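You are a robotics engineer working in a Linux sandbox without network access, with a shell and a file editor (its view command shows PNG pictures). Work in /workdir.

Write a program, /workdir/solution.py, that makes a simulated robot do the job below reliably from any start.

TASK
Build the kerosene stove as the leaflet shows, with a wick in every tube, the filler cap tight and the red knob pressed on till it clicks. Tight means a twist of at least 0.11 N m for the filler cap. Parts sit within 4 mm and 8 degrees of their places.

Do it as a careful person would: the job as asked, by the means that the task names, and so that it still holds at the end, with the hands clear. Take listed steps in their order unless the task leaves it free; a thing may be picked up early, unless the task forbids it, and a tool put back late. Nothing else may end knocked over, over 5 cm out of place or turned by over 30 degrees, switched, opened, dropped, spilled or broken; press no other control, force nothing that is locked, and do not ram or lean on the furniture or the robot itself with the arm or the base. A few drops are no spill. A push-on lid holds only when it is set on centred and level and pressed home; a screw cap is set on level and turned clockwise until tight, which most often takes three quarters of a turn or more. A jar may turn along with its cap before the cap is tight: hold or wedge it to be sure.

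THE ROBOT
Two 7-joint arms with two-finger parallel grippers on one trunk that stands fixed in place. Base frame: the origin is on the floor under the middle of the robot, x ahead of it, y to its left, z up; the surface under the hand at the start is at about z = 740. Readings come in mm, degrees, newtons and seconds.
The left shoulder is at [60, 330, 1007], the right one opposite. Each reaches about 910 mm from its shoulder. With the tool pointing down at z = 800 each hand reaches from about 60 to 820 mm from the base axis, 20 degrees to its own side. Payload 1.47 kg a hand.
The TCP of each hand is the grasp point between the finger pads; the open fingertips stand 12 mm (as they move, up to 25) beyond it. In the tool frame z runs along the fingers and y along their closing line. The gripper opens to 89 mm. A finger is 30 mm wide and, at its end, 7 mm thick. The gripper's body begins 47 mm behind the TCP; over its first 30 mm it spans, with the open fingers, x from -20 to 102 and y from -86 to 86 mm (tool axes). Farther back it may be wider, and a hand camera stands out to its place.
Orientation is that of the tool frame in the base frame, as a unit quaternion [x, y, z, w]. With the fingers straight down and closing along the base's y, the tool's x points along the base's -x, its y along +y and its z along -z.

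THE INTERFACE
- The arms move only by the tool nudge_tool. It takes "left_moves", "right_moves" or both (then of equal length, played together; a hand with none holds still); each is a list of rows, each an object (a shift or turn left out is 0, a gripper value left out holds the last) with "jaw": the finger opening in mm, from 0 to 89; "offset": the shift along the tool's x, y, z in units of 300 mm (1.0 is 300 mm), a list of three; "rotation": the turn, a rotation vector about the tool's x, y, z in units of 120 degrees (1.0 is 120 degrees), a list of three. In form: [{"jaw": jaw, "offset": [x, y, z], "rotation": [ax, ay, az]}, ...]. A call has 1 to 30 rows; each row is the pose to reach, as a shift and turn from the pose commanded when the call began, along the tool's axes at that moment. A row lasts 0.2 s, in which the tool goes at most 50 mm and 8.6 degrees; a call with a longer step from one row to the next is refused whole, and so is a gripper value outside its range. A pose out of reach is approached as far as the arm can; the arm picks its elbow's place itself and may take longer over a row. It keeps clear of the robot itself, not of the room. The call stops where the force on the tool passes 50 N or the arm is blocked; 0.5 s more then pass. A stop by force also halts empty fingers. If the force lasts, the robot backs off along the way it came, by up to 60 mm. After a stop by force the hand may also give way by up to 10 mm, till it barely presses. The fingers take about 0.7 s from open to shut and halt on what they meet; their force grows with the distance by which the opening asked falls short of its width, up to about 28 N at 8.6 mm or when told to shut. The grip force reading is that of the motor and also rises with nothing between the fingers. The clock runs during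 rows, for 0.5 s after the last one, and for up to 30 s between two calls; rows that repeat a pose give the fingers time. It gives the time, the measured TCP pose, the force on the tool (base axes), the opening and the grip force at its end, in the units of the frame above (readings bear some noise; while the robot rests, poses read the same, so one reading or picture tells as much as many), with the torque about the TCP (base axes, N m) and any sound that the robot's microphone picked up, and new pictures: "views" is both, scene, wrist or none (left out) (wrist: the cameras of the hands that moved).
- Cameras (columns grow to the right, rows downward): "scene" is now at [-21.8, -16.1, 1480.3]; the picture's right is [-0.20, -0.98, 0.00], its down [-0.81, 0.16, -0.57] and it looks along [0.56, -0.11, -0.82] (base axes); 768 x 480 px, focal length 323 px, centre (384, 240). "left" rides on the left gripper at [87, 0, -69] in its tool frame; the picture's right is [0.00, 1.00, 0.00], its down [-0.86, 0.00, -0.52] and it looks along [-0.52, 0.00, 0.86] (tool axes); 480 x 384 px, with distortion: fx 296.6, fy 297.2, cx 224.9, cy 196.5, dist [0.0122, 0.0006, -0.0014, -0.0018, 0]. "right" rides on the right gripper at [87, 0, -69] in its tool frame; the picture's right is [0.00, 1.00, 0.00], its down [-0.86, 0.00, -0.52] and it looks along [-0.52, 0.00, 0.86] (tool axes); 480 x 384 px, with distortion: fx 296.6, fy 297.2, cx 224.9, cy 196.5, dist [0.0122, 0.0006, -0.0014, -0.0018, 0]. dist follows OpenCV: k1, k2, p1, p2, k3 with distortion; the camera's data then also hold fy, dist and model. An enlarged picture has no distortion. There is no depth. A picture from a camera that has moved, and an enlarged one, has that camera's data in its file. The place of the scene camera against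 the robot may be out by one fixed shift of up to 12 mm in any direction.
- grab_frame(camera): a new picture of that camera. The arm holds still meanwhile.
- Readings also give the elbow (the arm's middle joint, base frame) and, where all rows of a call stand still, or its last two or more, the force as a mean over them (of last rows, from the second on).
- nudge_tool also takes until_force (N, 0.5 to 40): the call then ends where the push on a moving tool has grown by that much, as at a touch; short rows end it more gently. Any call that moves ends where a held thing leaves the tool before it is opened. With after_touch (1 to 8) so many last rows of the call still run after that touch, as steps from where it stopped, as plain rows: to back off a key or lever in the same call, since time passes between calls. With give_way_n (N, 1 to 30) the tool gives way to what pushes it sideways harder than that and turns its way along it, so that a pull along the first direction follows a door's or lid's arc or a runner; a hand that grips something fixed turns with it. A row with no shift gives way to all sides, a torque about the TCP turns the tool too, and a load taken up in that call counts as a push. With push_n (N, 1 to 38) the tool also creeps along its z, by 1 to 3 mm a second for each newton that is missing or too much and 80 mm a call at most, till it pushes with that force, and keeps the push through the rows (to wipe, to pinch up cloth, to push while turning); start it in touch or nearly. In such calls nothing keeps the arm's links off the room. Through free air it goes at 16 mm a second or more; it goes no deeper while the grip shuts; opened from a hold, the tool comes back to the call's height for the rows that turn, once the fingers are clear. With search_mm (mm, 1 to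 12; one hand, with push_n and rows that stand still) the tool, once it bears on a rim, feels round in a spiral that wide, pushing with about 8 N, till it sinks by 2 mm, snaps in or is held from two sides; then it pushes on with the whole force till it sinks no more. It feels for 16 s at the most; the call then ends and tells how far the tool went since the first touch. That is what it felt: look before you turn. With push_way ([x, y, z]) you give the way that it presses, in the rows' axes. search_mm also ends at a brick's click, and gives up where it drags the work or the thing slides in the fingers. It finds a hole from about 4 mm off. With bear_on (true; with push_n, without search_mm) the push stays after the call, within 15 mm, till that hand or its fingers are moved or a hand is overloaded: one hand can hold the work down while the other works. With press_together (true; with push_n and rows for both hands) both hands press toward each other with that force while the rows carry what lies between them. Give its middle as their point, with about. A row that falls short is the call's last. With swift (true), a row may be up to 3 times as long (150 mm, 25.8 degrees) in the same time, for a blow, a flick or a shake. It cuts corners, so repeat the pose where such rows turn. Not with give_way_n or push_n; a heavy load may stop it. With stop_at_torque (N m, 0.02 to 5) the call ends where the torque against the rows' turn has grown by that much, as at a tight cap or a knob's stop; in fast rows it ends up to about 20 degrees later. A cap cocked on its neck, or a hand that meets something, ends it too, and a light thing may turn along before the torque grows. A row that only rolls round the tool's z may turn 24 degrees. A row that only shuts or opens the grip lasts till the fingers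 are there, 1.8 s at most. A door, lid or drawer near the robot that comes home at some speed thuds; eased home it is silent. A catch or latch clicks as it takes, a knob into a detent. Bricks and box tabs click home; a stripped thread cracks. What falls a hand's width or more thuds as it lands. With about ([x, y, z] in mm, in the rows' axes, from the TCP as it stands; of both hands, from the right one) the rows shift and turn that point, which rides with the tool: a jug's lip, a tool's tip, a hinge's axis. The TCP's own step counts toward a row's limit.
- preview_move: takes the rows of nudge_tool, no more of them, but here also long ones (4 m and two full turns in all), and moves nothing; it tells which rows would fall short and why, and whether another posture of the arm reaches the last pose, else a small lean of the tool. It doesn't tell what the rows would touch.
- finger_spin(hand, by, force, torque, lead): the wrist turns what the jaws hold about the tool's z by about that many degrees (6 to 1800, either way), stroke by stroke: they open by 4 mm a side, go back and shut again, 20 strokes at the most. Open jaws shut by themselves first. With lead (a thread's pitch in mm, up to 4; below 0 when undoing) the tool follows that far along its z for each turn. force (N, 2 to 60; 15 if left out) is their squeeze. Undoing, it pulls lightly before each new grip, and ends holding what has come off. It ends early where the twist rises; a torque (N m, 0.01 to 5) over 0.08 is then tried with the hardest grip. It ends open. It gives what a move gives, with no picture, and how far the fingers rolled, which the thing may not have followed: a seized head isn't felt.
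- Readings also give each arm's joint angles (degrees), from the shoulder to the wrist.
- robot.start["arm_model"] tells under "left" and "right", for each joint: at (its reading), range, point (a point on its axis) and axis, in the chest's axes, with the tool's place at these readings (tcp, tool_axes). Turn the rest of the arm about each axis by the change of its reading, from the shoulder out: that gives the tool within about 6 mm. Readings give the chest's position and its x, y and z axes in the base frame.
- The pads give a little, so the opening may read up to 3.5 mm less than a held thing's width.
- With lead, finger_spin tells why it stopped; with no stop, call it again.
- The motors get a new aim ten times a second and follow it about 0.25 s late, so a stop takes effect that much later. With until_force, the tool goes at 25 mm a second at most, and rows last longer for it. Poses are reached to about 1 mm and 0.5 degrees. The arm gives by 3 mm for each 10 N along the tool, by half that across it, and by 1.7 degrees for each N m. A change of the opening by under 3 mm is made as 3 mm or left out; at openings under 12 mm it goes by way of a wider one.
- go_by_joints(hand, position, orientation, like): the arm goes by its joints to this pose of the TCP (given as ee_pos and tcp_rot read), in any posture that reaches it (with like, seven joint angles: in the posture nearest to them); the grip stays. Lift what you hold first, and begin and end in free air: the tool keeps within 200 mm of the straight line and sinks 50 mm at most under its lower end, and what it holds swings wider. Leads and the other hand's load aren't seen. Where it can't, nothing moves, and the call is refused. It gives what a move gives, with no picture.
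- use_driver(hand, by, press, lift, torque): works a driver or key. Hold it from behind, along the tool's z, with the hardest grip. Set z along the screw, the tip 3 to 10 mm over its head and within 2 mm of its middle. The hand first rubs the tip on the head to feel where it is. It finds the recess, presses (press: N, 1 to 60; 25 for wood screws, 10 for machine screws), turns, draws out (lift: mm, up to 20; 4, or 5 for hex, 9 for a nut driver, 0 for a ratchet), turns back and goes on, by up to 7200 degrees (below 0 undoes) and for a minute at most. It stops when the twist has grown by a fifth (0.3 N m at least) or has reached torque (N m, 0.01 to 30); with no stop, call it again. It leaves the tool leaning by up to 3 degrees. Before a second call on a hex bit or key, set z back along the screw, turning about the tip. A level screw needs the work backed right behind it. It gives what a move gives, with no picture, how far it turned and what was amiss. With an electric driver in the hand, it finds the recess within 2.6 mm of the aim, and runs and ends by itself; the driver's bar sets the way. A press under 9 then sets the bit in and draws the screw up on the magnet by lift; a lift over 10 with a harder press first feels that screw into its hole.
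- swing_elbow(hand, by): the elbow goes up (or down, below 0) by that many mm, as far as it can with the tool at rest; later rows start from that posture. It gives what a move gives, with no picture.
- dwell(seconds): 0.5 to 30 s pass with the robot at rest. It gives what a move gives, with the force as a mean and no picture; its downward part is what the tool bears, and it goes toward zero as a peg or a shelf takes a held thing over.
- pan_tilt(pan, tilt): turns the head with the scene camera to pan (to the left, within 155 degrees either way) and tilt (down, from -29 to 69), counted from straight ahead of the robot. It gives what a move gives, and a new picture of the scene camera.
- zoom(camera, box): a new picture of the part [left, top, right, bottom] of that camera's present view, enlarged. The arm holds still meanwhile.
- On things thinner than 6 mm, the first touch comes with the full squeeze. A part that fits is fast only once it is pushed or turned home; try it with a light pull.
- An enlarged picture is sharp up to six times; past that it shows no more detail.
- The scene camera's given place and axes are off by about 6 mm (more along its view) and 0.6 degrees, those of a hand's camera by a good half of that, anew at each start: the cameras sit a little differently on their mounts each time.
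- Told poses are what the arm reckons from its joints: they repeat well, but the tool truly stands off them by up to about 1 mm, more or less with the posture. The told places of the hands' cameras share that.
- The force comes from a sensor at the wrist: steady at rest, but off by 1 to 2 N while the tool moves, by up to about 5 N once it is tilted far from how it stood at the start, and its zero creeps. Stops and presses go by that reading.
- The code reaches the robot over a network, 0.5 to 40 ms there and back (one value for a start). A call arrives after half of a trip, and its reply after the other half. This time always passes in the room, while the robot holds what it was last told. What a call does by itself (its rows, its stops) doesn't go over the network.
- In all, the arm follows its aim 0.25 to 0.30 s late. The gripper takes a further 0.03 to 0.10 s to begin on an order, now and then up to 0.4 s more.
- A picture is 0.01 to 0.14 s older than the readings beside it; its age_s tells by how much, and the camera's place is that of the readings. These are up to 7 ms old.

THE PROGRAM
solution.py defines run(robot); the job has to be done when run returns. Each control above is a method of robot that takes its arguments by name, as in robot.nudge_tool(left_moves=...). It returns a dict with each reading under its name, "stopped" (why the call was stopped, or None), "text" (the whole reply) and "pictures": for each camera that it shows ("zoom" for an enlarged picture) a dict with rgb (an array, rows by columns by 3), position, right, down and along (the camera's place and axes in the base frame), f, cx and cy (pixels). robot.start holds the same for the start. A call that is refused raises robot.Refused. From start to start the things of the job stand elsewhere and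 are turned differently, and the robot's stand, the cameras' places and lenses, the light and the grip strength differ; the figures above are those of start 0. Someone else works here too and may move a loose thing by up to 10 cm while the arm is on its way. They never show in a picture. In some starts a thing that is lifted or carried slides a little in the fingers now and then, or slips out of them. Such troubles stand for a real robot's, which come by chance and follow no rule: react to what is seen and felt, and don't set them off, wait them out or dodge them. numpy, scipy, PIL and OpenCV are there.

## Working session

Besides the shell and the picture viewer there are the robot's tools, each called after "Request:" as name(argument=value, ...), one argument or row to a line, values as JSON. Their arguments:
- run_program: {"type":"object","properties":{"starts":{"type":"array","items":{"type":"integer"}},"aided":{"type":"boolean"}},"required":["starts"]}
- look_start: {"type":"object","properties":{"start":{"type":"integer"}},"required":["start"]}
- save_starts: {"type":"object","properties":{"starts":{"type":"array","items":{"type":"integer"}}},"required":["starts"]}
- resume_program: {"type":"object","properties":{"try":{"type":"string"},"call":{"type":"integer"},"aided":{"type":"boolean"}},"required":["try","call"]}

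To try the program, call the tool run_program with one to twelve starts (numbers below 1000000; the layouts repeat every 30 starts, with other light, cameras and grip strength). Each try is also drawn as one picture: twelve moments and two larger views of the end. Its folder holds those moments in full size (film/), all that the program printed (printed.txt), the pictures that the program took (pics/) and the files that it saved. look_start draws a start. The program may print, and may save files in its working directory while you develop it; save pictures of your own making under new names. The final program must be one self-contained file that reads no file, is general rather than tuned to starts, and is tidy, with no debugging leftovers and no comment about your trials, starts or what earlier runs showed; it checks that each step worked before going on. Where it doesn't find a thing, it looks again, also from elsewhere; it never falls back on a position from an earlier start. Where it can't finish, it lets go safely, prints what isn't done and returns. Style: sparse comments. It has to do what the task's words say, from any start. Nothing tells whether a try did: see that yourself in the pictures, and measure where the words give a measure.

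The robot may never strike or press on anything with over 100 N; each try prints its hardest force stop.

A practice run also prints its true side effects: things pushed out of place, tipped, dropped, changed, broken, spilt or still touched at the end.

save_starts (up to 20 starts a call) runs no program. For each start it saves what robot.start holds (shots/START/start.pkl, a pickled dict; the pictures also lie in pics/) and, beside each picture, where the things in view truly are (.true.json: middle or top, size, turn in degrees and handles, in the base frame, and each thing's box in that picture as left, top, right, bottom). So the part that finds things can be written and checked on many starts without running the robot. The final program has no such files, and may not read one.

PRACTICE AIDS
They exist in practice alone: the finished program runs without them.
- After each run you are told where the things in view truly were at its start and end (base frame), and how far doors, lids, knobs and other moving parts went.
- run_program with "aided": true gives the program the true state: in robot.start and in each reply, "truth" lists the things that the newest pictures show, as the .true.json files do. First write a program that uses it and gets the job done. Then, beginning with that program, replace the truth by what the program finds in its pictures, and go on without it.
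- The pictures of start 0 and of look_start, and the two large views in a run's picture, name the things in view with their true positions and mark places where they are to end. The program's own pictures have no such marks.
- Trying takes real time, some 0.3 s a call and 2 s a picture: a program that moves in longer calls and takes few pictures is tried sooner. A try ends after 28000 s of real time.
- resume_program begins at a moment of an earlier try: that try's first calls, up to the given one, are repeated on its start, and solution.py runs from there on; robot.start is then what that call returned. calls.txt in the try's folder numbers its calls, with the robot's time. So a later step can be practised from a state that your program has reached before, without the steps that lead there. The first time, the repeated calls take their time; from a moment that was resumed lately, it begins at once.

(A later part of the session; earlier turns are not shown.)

View /workdir/view/a.png

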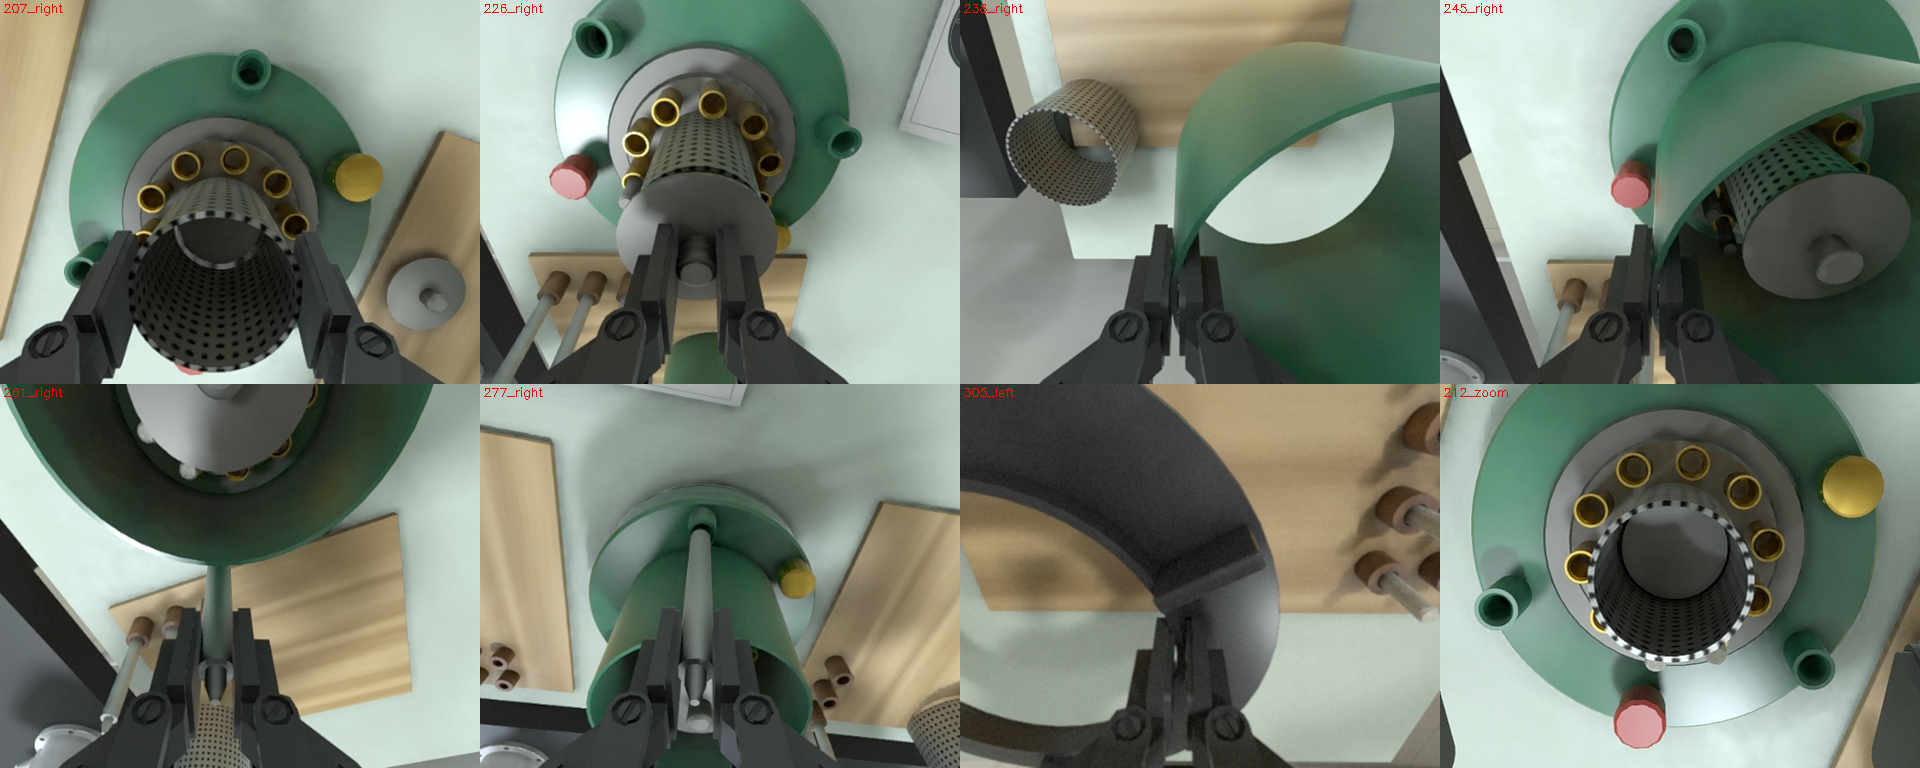

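View /workdir/view/b.png

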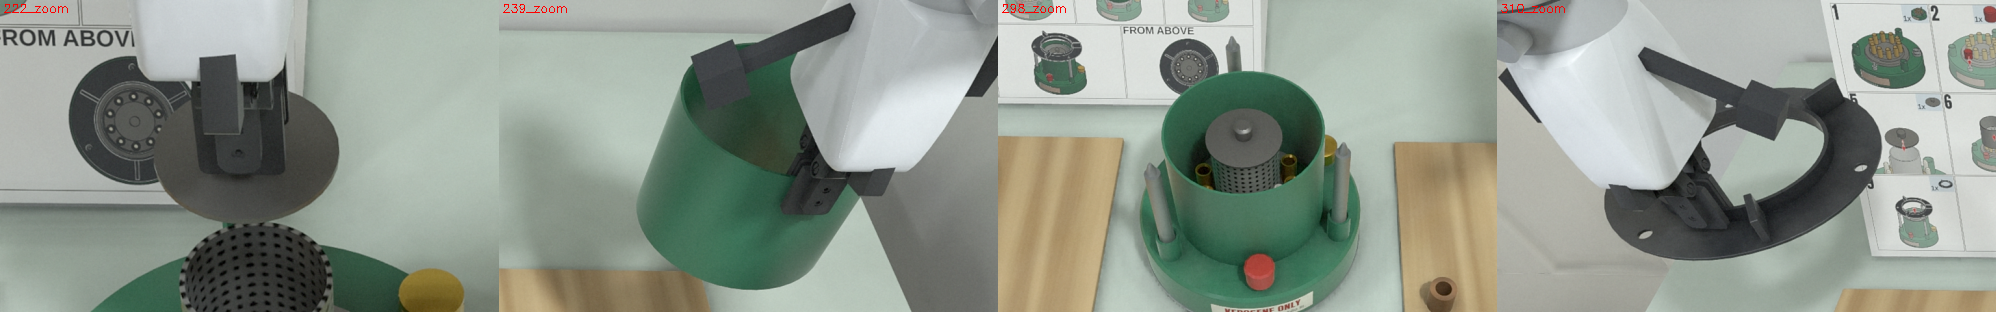

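```bash
cd /workdir; ls; ls dev runs; cat dev/xlib.py; cat dev/meas.py; cat dev/mm.py; cat dev/lg.sh
```

```text
dev
pics
runs
shots
solution.py
start0
view
dev:
lg.sh
m_f.py
m_parts.py
m_parts2.py
m_tank.py
meas.py
mm.py
mont.py
tank.pkl
xlib.py

runs:
002_start1
004_start1
005_start1
006_start1
007_start1
008_start1
009_start1
import numpy as np, time
LOG=open('log.txt','w')
def print(*a): LOG.write(' '.join(str(x) for x in a)+'\n'); LOG.flush()
from scipy.spatial.transform import Rotation as Rot
DOWN=np.diag([-1.,1.,-1.])
def rz(a): return Rot.from_euler('z',a,degrees=True).as_matrix()
def ry(a): return Rot.from_euler('y',a,degrees=True).as_matrix()
def rx(a): return Rot.from_euler('x',a,degrees=True).as_matrix()
class X:
    def __init__(s,robot):
        s.r=robot; s.last=robot.start
    def pose(s,h):
        return np.array(s.last[h+'_ee_pos'],float), Rot.from_quat(s.last[h+'_tcp_rot']).as_matrix()
    def rows(s,h,p,R,jaw=None,v=40,w=8,hold=0):
        p0,R0=s.pose(h)
        p=p0 if p is None else np.array(p,float); R=R0 if R is None else R
        d=R0.T@(p-p0); rv=Rot.from_matrix(R0.T@R).as_rotvec(degrees=True)
        n=max(1,int(np.ceil(max(np.linalg.norm(d)/v,np.linalg.norm(rv)/w))))
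        out=[]
        for i in list(range(1,n+1))+[n]*hold:
            row={'offset':list(d*i/n/300),'rotation':list(rv*i/n/120)}
            if jaw is not None: row['jaw']=jaw
            out.append(row)
        return out
    def go(s,h,p=None,R=None,jaw=None,v=40,w=8,hold=0,say=True,**k):
        while True:
            rows=s.rows(h,p,R,jaw,v,w,hold)
            t=time.time()
            s.last=s.r.nudge_tool(**{h+'_moves':rows[:30]},**k)
            if len(rows)<=30 or s.last['stopped']: break
        if say: s.say(h,'go')
        return s.last
    def say(s,h,tag=''):
        L=s.last
        extra=[l for l in L['text'].split('\n') if not l.startswith(('time','left_','right_','chest','head','left joints','right joints'))]
        print(tag,'t',L['time'],h[0],L[h+'_ee_pos'],'F',L[h+'_ft_force'],'T',L[h+'_ft_torque'],'w',L[h+'_width'],L[h+'_gripper_force'],extra or '')
    def cam(s,h):
        p,R=s.pose(h)
        return p+R@np.array([87,0,-69.]), R@np.array([[0,1,0],[-.8563,0,-.5166],[-.5166,0,.8563]]).T
    def zoom_at(s,h,P,rad):
        c,C=s.cam(h); q=C.T@(np.array(P,float)-c)
        u,v=225+297*q[0]/q[2],196+297*q[1]/q[2]; r=297*rad/q[2]
        box=[max(0,u-r*1.25),max(0,v-r),min(480,u+r*1.25),min(384,v+r)]
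        t=time.time()
        z=s.r.zoom(camera=h,box=[int(b) for b in box])
        return z
    def aim(s,h,P,dist,yaw,tilt=0,up=0,**k):
        R=rz(yaw)@DOWN@ry(tilt)
        al=R@ry(up)@np.array([-.5166,0,.8563])
        return s.go(h,np.array(P,float)-al*dist-R@np.array([87,0,-69.]),R,**k)

    def zs(s,P,rad):
        p=s.scene=getattr(s,'scene',None) or s.r.grab_frame(camera='scene')['pictures']['scene']; q=np.array([p['right'],p['down'],p['along']])@(np.array(P,float)-p['position'])
        u,v=384+p['f']*q[0]/q[2],240+p['f']*q[1]/q[2]; r=p['f']*rad/q[2]
        return s.r.zoom(camera='scene',box=[int(u-1.6*r),int(v-r),int(u+1.6*r),int(v+r)])
    def at(s,h,p,R=None,**k):
        s.go(h,p,R,say=False,hold=1,**k); return s.go(h,p,R,hold=1)

    def sm(s,h,p,R=None,jaw=None,v=40,w=8,hold=2,**k):
        p0,R0=s.pose(h); p=p0 if p is None else np.array(p,float); R=R0 if R is None else R
        d=R0.T@(p-p0); rv=Rot.from_matrix(R0.T@R).as_rotvec(degrees=True)
        n=min(28,int(np.ceil(1.58*max(np.linalg.norm(d)/v,np.linalg.norm(rv)/w)))+1)
        f=list((1-np.cos(np.pi*np.arange(1,n+1)/n))/2)+[1]*hold
        rows=[dict(offset=list(d*t/300),rotation=list(rv*t/120),**({} if jaw is None else {'jaw':jaw})) for t in f]
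        s.last=s.r.nudge_tool(**{h+'_moves':rows},**k)
        p1,R1=s.pose(h); s.say(h,'sm err %s %s'%((p1-p).round(1),Rot.from_matrix(R1@R.T).as_rotvec(degrees=True).round(1)))
    def fine(s,h,p,R=None,**k):
        s.sm(h,p,R,**k); s.sm(h,p,R)
    def dw(s,h): s.last=s.r.dwell(seconds=.5); s.say(h,'dwell')
import numpy as np, cv2, json, glob
from scipy.spatial.transform import Rotation as Rot
from scipy.optimize import least_squares
def rv(v): return Rot.from_rotvec(np.radians(v)).as_matrix()
def load(run,n):
    f=sorted(glob.glob(f'{run}/pics/{n}*.png'))[0]
    d=json.load(open(f[:-4]+'.json')); d['rgb']=cv2.imread(f)[:,:,::-1].copy(); return d
class V:
    def __init__(s,d):
        s.d=d; s.img=cv2.GaussianBlur(np.sqrt(d['rgb'].astype(np.float32)/255),(0,0),0.8)
        C=np.column_stack([d['right'],d['down'],d['along']]); u,_,vt=np.linalg.svd(C); s.C0=u@vt; s.c0=np.array(d['position']); s.fix(np.zeros(6))
    def fix(s,e):
        s.c=s.c0+s.C0@e[:3]; s.C=s.C0@rv(e[3:]); return s
    def px(s,P):
        q=(P-s.c)@s.C; return q[...,:2]/q[...,2:]*s.d['f']+[s.d['cx']-.5,s.d['cy']-.5]
    def plane(s,uv,z):
        uv=np.array(uv,float); r=np.concatenate([(uv-[s.d['cx']-.5,s.d['cy']-.5])/s.d['f'],np.ones(uv.shape[:-1]+(1,))],-1)@s.C.T
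        return s.c+r*((z-s.c[2])/r[...,2:])
    def at(s,uv): return cv2.remap(s.img,uv[...,0].astype(np.float32),uv[...,1].astype(np.float32),cv2.INTER_LINEAR,borderMode=cv2.BORDER_REPLICATE)
    def ortho(s,c,half,res):
        a=np.arange(-half,half,res); X,Y=np.meshgrid(-a,-a,indexing='ij')
        P=np.stack([c[0]+X,c[1]+Y,0*X+c[2]],-1); return (s.at(s.px(P))**2*255).astype(np.uint8)
def hidden(P,O,solids):
    d=O-P; d=d/np.linalg.norm(d,axis=1,keepdims=True); out=np.zeros(len(P),bool)
    for x,y,ro,ri,z0,z1 in solids:
        q=P[:,:2]-[x,y]; a=(d[:,:2]**2).sum(1)+1e-12; b=(q*d[:,:2]).sum(1); c=(q*q).sum(1)
        t0,t1=np.sort([(z0-P[:,2])/d[:,2],(z1-P[:,2])/d[:,2]],0); t0=np.maximum(t0,0)
        def L(r):
            h=np.sqrt(np.maximum(b*b-a*(c-r*r),0)); return np.maximum(np.minimum((-b+h)/a,t1)-np.maximum((-b-h)/a,t0),0)
        out|=L(ro-.15)-(L(ri+.15) if ri else 0)>.3
    return out
def circ(x,y,z,r,n):
    a=(np.arange(n)+.5)*2*np.pi/n; return np.stack([x+r*np.cos(a),y+r*np.sin(a),z+0*a],1),np.stack([-np.sin(a),np.cos(a),0*a],1)
def sides(O,x,y,r,z0,z1,n):
    d=O[:2]-[x,y]; a=np.arctan2(d[1],d[0]); h=np.arccos(min(1,r/np.linalg.norm(d))); z=np.linspace(z0,z1,n)
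    P=np.vstack([np.stack([x+r*np.cos(a+s*h)+0*z,y+r*np.sin(a+s*h)+0*z,z],1) for s in(1,-1)]); return P,np.tile([0,0,1.],(2*n,1))
def fit(views,names,x0,model,free,widths=(8,5,3,2,2),draw=None,prior={}):
    """model(d,O_local)->(curves,solids); pose d: x,y,z,yaw,(tx,ty); e0..e5"""
    d=dict(x0)
    def pose(d): return np.array([d['x'],d['y'],d['z']]),rv([d.get('tx',0),d.get('ty',0),0])@rv([0,0,d['yaw']])
    def pts(d,v,vis=False):
        v.fix(np.array([d.get('e%d'%i,0) for i in range(6)])); p,R=pose(d); O=(v.c-p)@R
        cur,sol=model(d,O); P=np.vstack([c[0] for c in cur]); T=np.vstack([c[1] for c in cur]); uv=v.px(P@R.T+p)+v.shift
        if not vis: return uv
        t=v.px((P+.1*T)@R.T+p)+v.shift-uv; n=t[:,::-1]*[1,-1]; n/=np.linalg.norm(n,axis=1,keepdims=True)+1e-9
        H,W=v.img.shape[:2]
        return uv,n,~hidden(P,O,sol)&(uv>4).all(1)&(uv<[W-5,H-5]).all(1)
    for v in views: v.shift=getattr(v,'shift',np.zeros(2))
    for it,w in enumerate(widths):
        obs=[]
        for v in views:
            uv,n,ok=pts(d,v,True); s=np.arange(-w-1,w+1.1,.5)
            pr=v.at(uv[:,None]+s[None,:,None]*n[:,None]); g=np.linalg.norm(pr[:,2:]-pr[:,:-2],axis=2); s=s[1:-1]
            pk=np.zeros_like(g); pk[:,1:-1]=g[:,1:-1]*((g[:,1:-1]>=g[:,2:])&(g[:,1:-1]>=g[:,:-2]))
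            k=np.clip((np.sqrt(pk)*np.exp(-.5*(s/w)**2*2)).argmax(1),1,len(s)-2); i=np.arange(len(k))
            a,b,c=g[i,k-1],g[i,k],g[i,k+1]; off=s[k]+.5*np.clip(.5*(a-c)/(a-2*b+c-1e-9),-1,1)
            ok&=pk[i,k]>.012; obs.append((ok,(uv+off[:,None]*n)[ok],n[ok],np.sqrt(b/(b+.03))[ok]))
        nf=len(free); sh=it>=2
        def res(z):
            dd={**d,**dict(zip(free,z))}; out=[]
            for j,(v,(ok,q,n,wt)) in enumerate(zip(views,obs)):
                if sh: v.shift=z[nf+2*j:nf+2*j+2]
                out.append(((pts(dd,v)[ok]-q)*n).sum(1)*wt)
            out.append([(dd[k]-m)/s for k,(m,s) in prior.items()])
            if sh: out.append(z[nf:]*.7)
            return np.concatenate(out)
        z0=np.r_[[d.get(k,0) for k in free],np.concatenate([v.shift for v in views]) if sh else []]
        r=least_squares(res,z0,loss='cauchy',f_scale=max(.5,w/4),max_nfev=6,diff_step=None,x_scale=1.); res(r.x)
        d.update(zip(free,r.x))
    print('rms',np.median(np.abs(r.fun)).round(3),{k:round(float(d[k]),2) for k in free}); print('shift',[v.shift.round(1).tolist() for v in views])
    if draw:
        ims=[]
        for j in draw:
            v=views[j]; uv,n,ok=pts(d,v,True); im=cv2.resize((v.img*255).astype(np.uint8)[:,:,::-1],None,fx=1.6,fy=1.6,interpolation=cv2.INTER_CUBIC)
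            for q in uv[ok]: im[int(round((q[1]+.5)*1.6-.5)),int(round((q[0]+.5)*1.6-.5))]=(0,0,255)
            ims.append(im)
        cv2.imwrite('view/fit.png',np.hstack(ims))
    return d
import sys,cv2,numpy as np,glob,os
# usage: mm.py out cols run names...
out,cols,run=sys.argv[1],int(sys.argv[2]),sys.argv[3]
ims=[]
for n in sys.argv[4:]:
    f=n if os.path.exists(n) else sorted(glob.glob(f'{run}/pics/{n}*.png')+glob.glob(f'{run}/{n}*.png'))[0]
    im=cv2.imread(f)
    g=float(os.environ.get('G',1)); im=(255*(im/255.)**(1/g)).astype(np.uint8)
    s=float(os.environ.get('S',1))
    if s!=1: im=cv2.resize(im,None,fx=s,fy=s,interpolation=cv2.INTER_AREA if s<1 else cv2.INTER_CUBIC)
    cv2.putText(im,os.path.basename(f)[:-4],(3,12),0,.4,(0,0,255),1); ims.append(im)
H=max(i.shape[0] for i in ims);W=max(i.shape[1] for i in ims)
rows=(len(ims)+cols-1)//cols
M=np.zeros((rows*H,cols*W,3),np.uint8)
for k,i in enumerate(ims): M[k//cols*H:k//cols*H+i.shape[0],k%cols*W:k%cols*W+i.shape[1]]=i
cv2.imwrite(f'view/{out}.png',M)
#!/bin/bash
d=${1:-$(ls -d runs/* | tail -1)}; sed 's/  */ /g; s/, /,/g; s/stopped in row [0-9]* ([a-z]* hand): the force on the tool changed[^"]*/TOUCH/' $d/log.txt | cut -c1-230
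```

```bash
cd /workdir; cat solution.py | tail -150; ls shots/0 shots/0/pics; cat shots/0/pics/*scene*.true.json | head -c 2500
```

```text
import numpy as np, time
LOG=open('log.txt','w')
def print(*a): LOG.write(' '.join(str(x) for x in a)+'\n'); LOG.flush()
from scipy.spatial.transform import Rotation as Rot
DOWN=np.diag([-1.,1.,-1.])
def rz(a): return Rot.from_euler('z',a,degrees=True).as_matrix()
def ry(a): return Rot.from_euler('y',a,degrees=True).as_matrix()
def rx(a): return Rot.from_euler('x',a,degrees=True).as_matrix()
class X:
    def __init__(s,robot):
        s.r=robot; s.last=robot.start
    def pose(s,h):
        return np.array(s.last[h+'_ee_pos'],float), Rot.from_quat(s.last[h+'_tcp_rot']).as_matrix()
    def rows(s,h,p,R,jaw=None,v=40,w=8,hold=0):
        p0,R0=s.pose(h)
        p=p0 if p is None else np.array(p,float); R=R0 if R is None else R
        d=R0.T@(p-p0); rv=Rot.from_matrix(R0.T@R).as_rotvec(degrees=True)
        n=max(1,int(np.ceil(max(np.linalg.norm(d)/v,np.linalg.norm(rv)/w))))
        out=[]
        for i in list(range(1,n+1))+[n]*hold:
            row={'offset':list(d*i/n/300),'rotation':list(rv*i/n/120)}
            if jaw is not None: row['jaw']=jaw
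            out.append(row)
        return out
    def go(s,h,p=None,R=None,jaw=None,v=40,w=8,hold=0,say=True,**k):
        while True:
            rows=s.rows(h,p,R,jaw,v,w,hold)
            t=time.time()
            s.last=s.r.nudge_tool(**{h+'_moves':rows[:30]},**k)
            if len(rows)<=30 or s.last['stopped']: break
        if say: s.say(h,'go')
        return s.last
    def say(s,h,tag=''):
        L=s.last
        extra=[l for l in L['text'].split('\n') if not l.startswith(('time','left_','right_','chest','head','left joints','right joints'))]
        print(tag,'t',L['time'],h[0],L[h+'_ee_pos'],'F',L[h+'_ft_force'],'T',L[h+'_ft_torque'],'w',L[h+'_width'],L[h+'_gripper_force'],extra or '')
    def cam(s,h):
        p,R=s.pose(h)
        return p+R@np.array([87,0,-69.]), R@np.array([[0,1,0],[-.8563,0,-.5166],[-.5166,0,.8563]]).T
    def zoom_at(s,h,P,rad):
        c,C=s.cam(h); q=C.T@(np.array(P,float)-c)
        u,v=225+297*q[0]/q[2],196+297*q[1]/q[2]; r=297*rad/q[2]
        box=[max(0,u-r*1.25),max(0,v-r),min(480,u+r*1.25),min(384,v+r)]
        t=time.time()
        z=s.r.zoom(camera=h,box=[int(b) for b in box])
        return z
    def aim(s,h,P,dist,yaw,tilt=0,up=0,**k):
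        R=rz(yaw)@DOWN@ry(tilt)
        al=R@ry(up)@np.array([-.5166,0,.8563])
        return s.go(h,np.array(P,float)-al*dist-R@np.array([87,0,-69.]),R,**k)

    def zs(s,P,rad):
        p=s.scene=getattr(s,'scene',None) or s.r.grab_frame(camera='scene')['pictures']['scene']; q=np.array([p['right'],p['down'],p['along']])@(np.array(P,float)-p['position'])
        u,v=384+p['f']*q[0]/q[2],240+p['f']*q[1]/q[2]; r=p['f']*rad/q[2]
        return s.r.zoom(camera='scene',box=[int(u-1.6*r),int(v-r),int(u+1.6*r),int(v+r)])
    def at(s,h,p,R=None,**k):
        s.go(h,p,R,say=False,hold=1,**k); return s.go(h,p,R,hold=1)

    def sm(s,h,p,R=None,jaw=None,v=40,w=8,hold=2,**k):
        p0,R0=s.pose(h); p=p0 if p is None else np.array(p,float); R=R0 if R is None else R
        d=R0.T@(p-p0); rv=Rot.from_matrix(R0.T@R).as_rotvec(degrees=True)
        n=min(28,int(np.ceil(1.58*max(np.linalg.norm(d)/v,np.linalg.norm(rv)/w)))+1)
        f=list((1-np.cos(np.pi*np.arange(1,n+1)/n))/2)+[1]*hold
        rows=[dict(offset=list(d*t/300),rotation=list(rv*t/120),**({} if jaw is None else {'jaw':jaw})) for t in f]
        s.last=s.r.nudge_tool(**{h+'_moves':rows},**k)
        p1,R1=s.pose(h); s.say(h,'sm err %s %s'%((p1-p).round(1),Rot.from_matrix(R1@R.T).as_rotvec(degrees=True).round(1)))
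    def fine(s,h,p,R=None,**k):
        s.sm(h,p,R,**k); s.sm(h,p,R)
    def dw(s,h): s.last=s.r.dwell(seconds=.5); s.say(h,'dwell')
def run(robot):
    x=X(robot); T=np.array([476,61.7,740]); h='left'; x.dw(h)
    def tp(r,a,z): return T+[r*np.cos(np.radians(a-171)),r*np.sin(np.radians(a-171)),z]
    print('KNOB')
    x.sm(h,tp(94,0,200),rz(90)@DOWN,jaw=0); x.fine(h,tp(94,0,89+24+3))
    for n in (10,16,22,28,34,38):
        x.last=robot.nudge_tool(left_moves=[{}]*8,push_n=n); x.say(h,'push %d'%n)
    x.sm(h,tp(94,0,200),jaw=0)
    print('CAP')
    x.sm(h,tp(94,120,200),rz(150)@DOWN,jaw=44); x.fine(h,tp(94,120,92))
    x.go(h,jaw=0,hold=3)
    for k in range(3):
        for j in range(5):
            x.last=robot.nudge_tool(left_moves=[{'rotation':[0,0,8*i/120]} for i in (1,2,3,4,4)],push_n=4,stop_at_torque=0.2); x.say(h,'turn')
            if x.last['stopped']: break
        if x.last['stopped']: break
        x.go(h,jaw=42,hold=2); x.fine(h,tp(94,120,92),rz(150)@DOWN); x.go(h,jaw=0,hold=3)
    x.dw(h)
    for j in range(4):
        x.last=robot.nudge_tool(left_moves=[{'rotation':[0,0,1/120]} ]*3); x.say(h,'more')
    x.go(h,jaw=42,hold=2); x.sm(h,tp(94,120,220)); x.zoom_at(h,tp(94,120,75),35); x.zs(tp(0,0,80),130)
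    x.sm(h,[350,350,1050],rz(90)@DOWN)
    h='right'
    print('INNER')
    R=rz(-160)@DOWN@ry(20)
    x.sm(h,[550,-200,1000],rz(-100)@DOWN); x.sm(h,[650,-100,950],R); x.sm(h,[754,-74,900],R,jaw=89); x.fine(h,[754,-74,825],R); x.go(h,jaw=0,hold=4); x.sm(h,[754,-74,980]); x.dw(h)
    x.r.grab_frame(camera=h)
    x.sm(h,tp(0,0,250),R); x.fine(h,tp(0,0,79+85+5)); x.r.grab_frame(camera=h); x.zoom_at(h,tp(0,0,120),70)
    x.go(h,x.pose(h)[0]-[0,0,20],v=1,until_force=4); x.go(h,jaw=85,hold=3); x.sm(h,tp(0,0,280)); x.zoom_at(h,tp(0,0,130),80)
    print('SPREADER')
    R=rz(-90)@DOWN
    x.sm(h,[463,-140,1000],R,jaw=30); x.fine(h,[463,-140,749+13+24.3]); x.go(h,jaw=0,hold=3); x.sm(h,[463,-140,1000]); x.dw(h); x.r.grab_frame(camera=h)
    x.sm(h,tp(0,0,260)); x.zs(tp(0,0,220),60); x.fine(h,tp(0,0,156+37.3+5)); x.r.grab_frame(camera=h)
    x.go(h,x.pose(h)[0]-[0,0,20],v=1,until_force=4); x.go(h,jaw=30,hold=3); x.sm(h,tp(0,0,280)); x.zoom_at(h,tp(0,0,150),80)
    print('SHIELD first (test only)')
    R=rz(-90)@DOWN
    x.sm(h,[493-72.3,-308,1020],R,jaw=20); x.fine(h,[493-72.3,-308,864-25+24]); x.go(h,jaw=0,hold=3); x.sm(h,[493-72.3,-308,1060],v=25); x.dw(h); x.r.grab_frame(camera=h); x.zs([493,-308,1000],120)
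    x.sm(h,tp(0,0,320)-[72.3,0,0],v=25); x.r.grab_frame(camera=h);  x.fine(h,tp(0,0,63+114+10)-[72.3,0,0],v=15); x.r.grab_frame(camera=h)
    x.go(h,x.pose(h)[0]-[0,0,25],v=1,until_force=4); x.go(h,jaw=12,hold=3); x.sm(h,tp(0,0,300)-[72.3,0,0]); x.r.grab_frame(camera=h)
    print('LEGS')
    for k,a in enumerate((60,180,300)):
        P=np.array([390-45*k,-130,0]); R=rz(-90)@DOWN
        x.sm(h,P+[0,0,1050],R,jaw=24); x.fine(h,P+[0,0,874-20+24.3]); x.go(h,jaw=0,hold=3); x.sm(h,P+[0,0,1090]); x.dw(h); x.r.grab_frame(camera=h)
        R=rz([-111,-171,-51][k])@DOWN
        x.sm(h,tp(94,a,350),R); x.fine(h,tp(94,a,85+129.3+5),R); x.r.grab_frame(camera=h)
        x.go(h,x.pose(h)[0]-[0,0,45],v=1.5,until_force=4); x.go(h,jaw=22,hold=3); x.sm(h,tp(94,a,320))
    x.sm(h,[400,-300,1060],rz(-60)@DOWN); x.zs(tp(0,0,120),150)
    print('RING'); h='left'
    R=rz(90)@DOWN
    P=np.array([526-64,452,0])
    x.sm(h,P+[0,0,900],R,jaw=20); x.fine(h,P+[0,0,749+4.5+24]); x.go(h,jaw=0,hold=3); x.sm(h,P+[0,0,850],v=15); x.dw(h); x.r.grab_frame(camera=h); x.zs([526,452,830],130)
    x.sm(h,P+[0,0,1020],v=25); x.dw(h); x.r.grab_frame(camera=h); x.zs([526,452,1000],130)
shots/0:
pics
start.pkl

shots/0/pics:
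000_left.json
000_left.png
000_left.true.json
000_right.json
000_right.png
000_right.true.json
000_scene.json
000_scene.png
000_scene.true.json
{"time_s": 0.0, "things": [{"name": "stove tank", "centre": [442.0, -39.0, 790.0], "size": [224.0, 224.0, 101.0], "yaw": 176.0, "tilt": 0, "foot_top_z": [740.0, 841.0], "box": [314, 213, 403, 297]}, {"name": "wick", "centre": [304.0, 354.0, 776.0], "size": [10.0, 10.0, 54.0], "yaw": -91.0, "tilt": 0, "foot_top_z": [749.0, 803.0], "box": [182, 327, 195, 337]}, {"name": "wick", "centre": [303.0, 314.0, 776.0], "size": [10.0, 10.0, 54.0], "yaw": -91.0, "tilt": 0, "foot_top_z": [749.0, 803.0], "box": [202, 324, 214, 334]}, {"name": "wick", "centre": [302.0, 274.0, 776.0], "size": [10.0, 10.0, 54.0], "yaw": -91.0, "tilt": 0, "foot_top_z": [749.0, 803.0], "box": [221, 321, 233, 331]}, {"name": "wick", "centre": [301.0, 235.0, 776.0], "size": [10.0, 10.0, 54.0], "yaw": -91.0, "tilt": 0, "foot_top_z": [749.0, 803.0], "box": [240, 318, 251, 328]}, {"name": "wick", "centre": [300.0, 195.0, 776.0], "size": [10.0, 10.0, 54.0], "yaw": -91.0, "tilt": 0, "foot_top_z": [749.0, 803.0], "box": [259, 315, 269, 325]}, {"name": "wick", "centre": [346.0, 353.0, 776.0], "size": [10.0, 10.0, 54.0], "yaw": -91.0, "tilt": 0, "foot_top_z": [749.0, 803.0], "box": [186, 309, 198, 319]}, {"name": "wick", "centre": [345.0, 313.0, 776.0], "size": [10.0, 10.0, 54.0], "yaw": -91.0, "tilt": 0, "foot_top_z": [749.0, 803.0], "box": [205, 306, 216, 316]}, {"name": "wick", "centre": [344.0, 273.0, 776.0], "size": [10.0, 10.0, 54.0], "yaw": -91.0, "tilt": 0, "foot_top_z": [749.0, 803.0], "box": [223, 303, 234, 314]}, {"name": "wick", "centre": [343.0, 233.0, 776.0], "size": [10.0, 10.0, 54.0], "yaw": -91.0, "tilt": 0, "foot_top_z": [749.0, 803.0], "box": [242, 300, 252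, 311]}, {"name": "wick", "centre": [342.0, 193.0, 776.0], "size": [10.0, 10.0, 54.0], "yaw": -91.0, "tilt": 0, "foot_top_z": [749.0, 803.0], "box": [260, 297, 270, 308]}, {"name": "inner sleeve", "centre": [347.0, -324.0, 791.0], "size": [63.0, 63.0, 85.0], "yaw": 99.0, "tilt": 0, "foot_top_z": [749.0, 834.0], "box": [463, 240, 497, 280]}, {"name": "outer sleeve", "centre": [325.0, -488.0, 796.0], "size": [116.0, 116.0, 100.0], "yaw": 131.0, "tilt": 6, "foot_top_z": [738.0, 853.0], "box": [514, 225, 583, 286]}, {"name": "heat shield", "centre": [594.0, -417.0, 806.0], "size": [147.0, 147.0, 115.0], "yaw": -13.0, "tilt": 7, "foot_top_z": [738.0, 874.0], "box": [451, 148, 514, 212]}, {"name": "flame spreader", "centre": [481.0, -259.0, 762.0], "size": [70.0, 70.0, 27.0], "yaw": 93.0, "tilt": 0, "foot_top_z": [749.0, 776.0], "box": [
```

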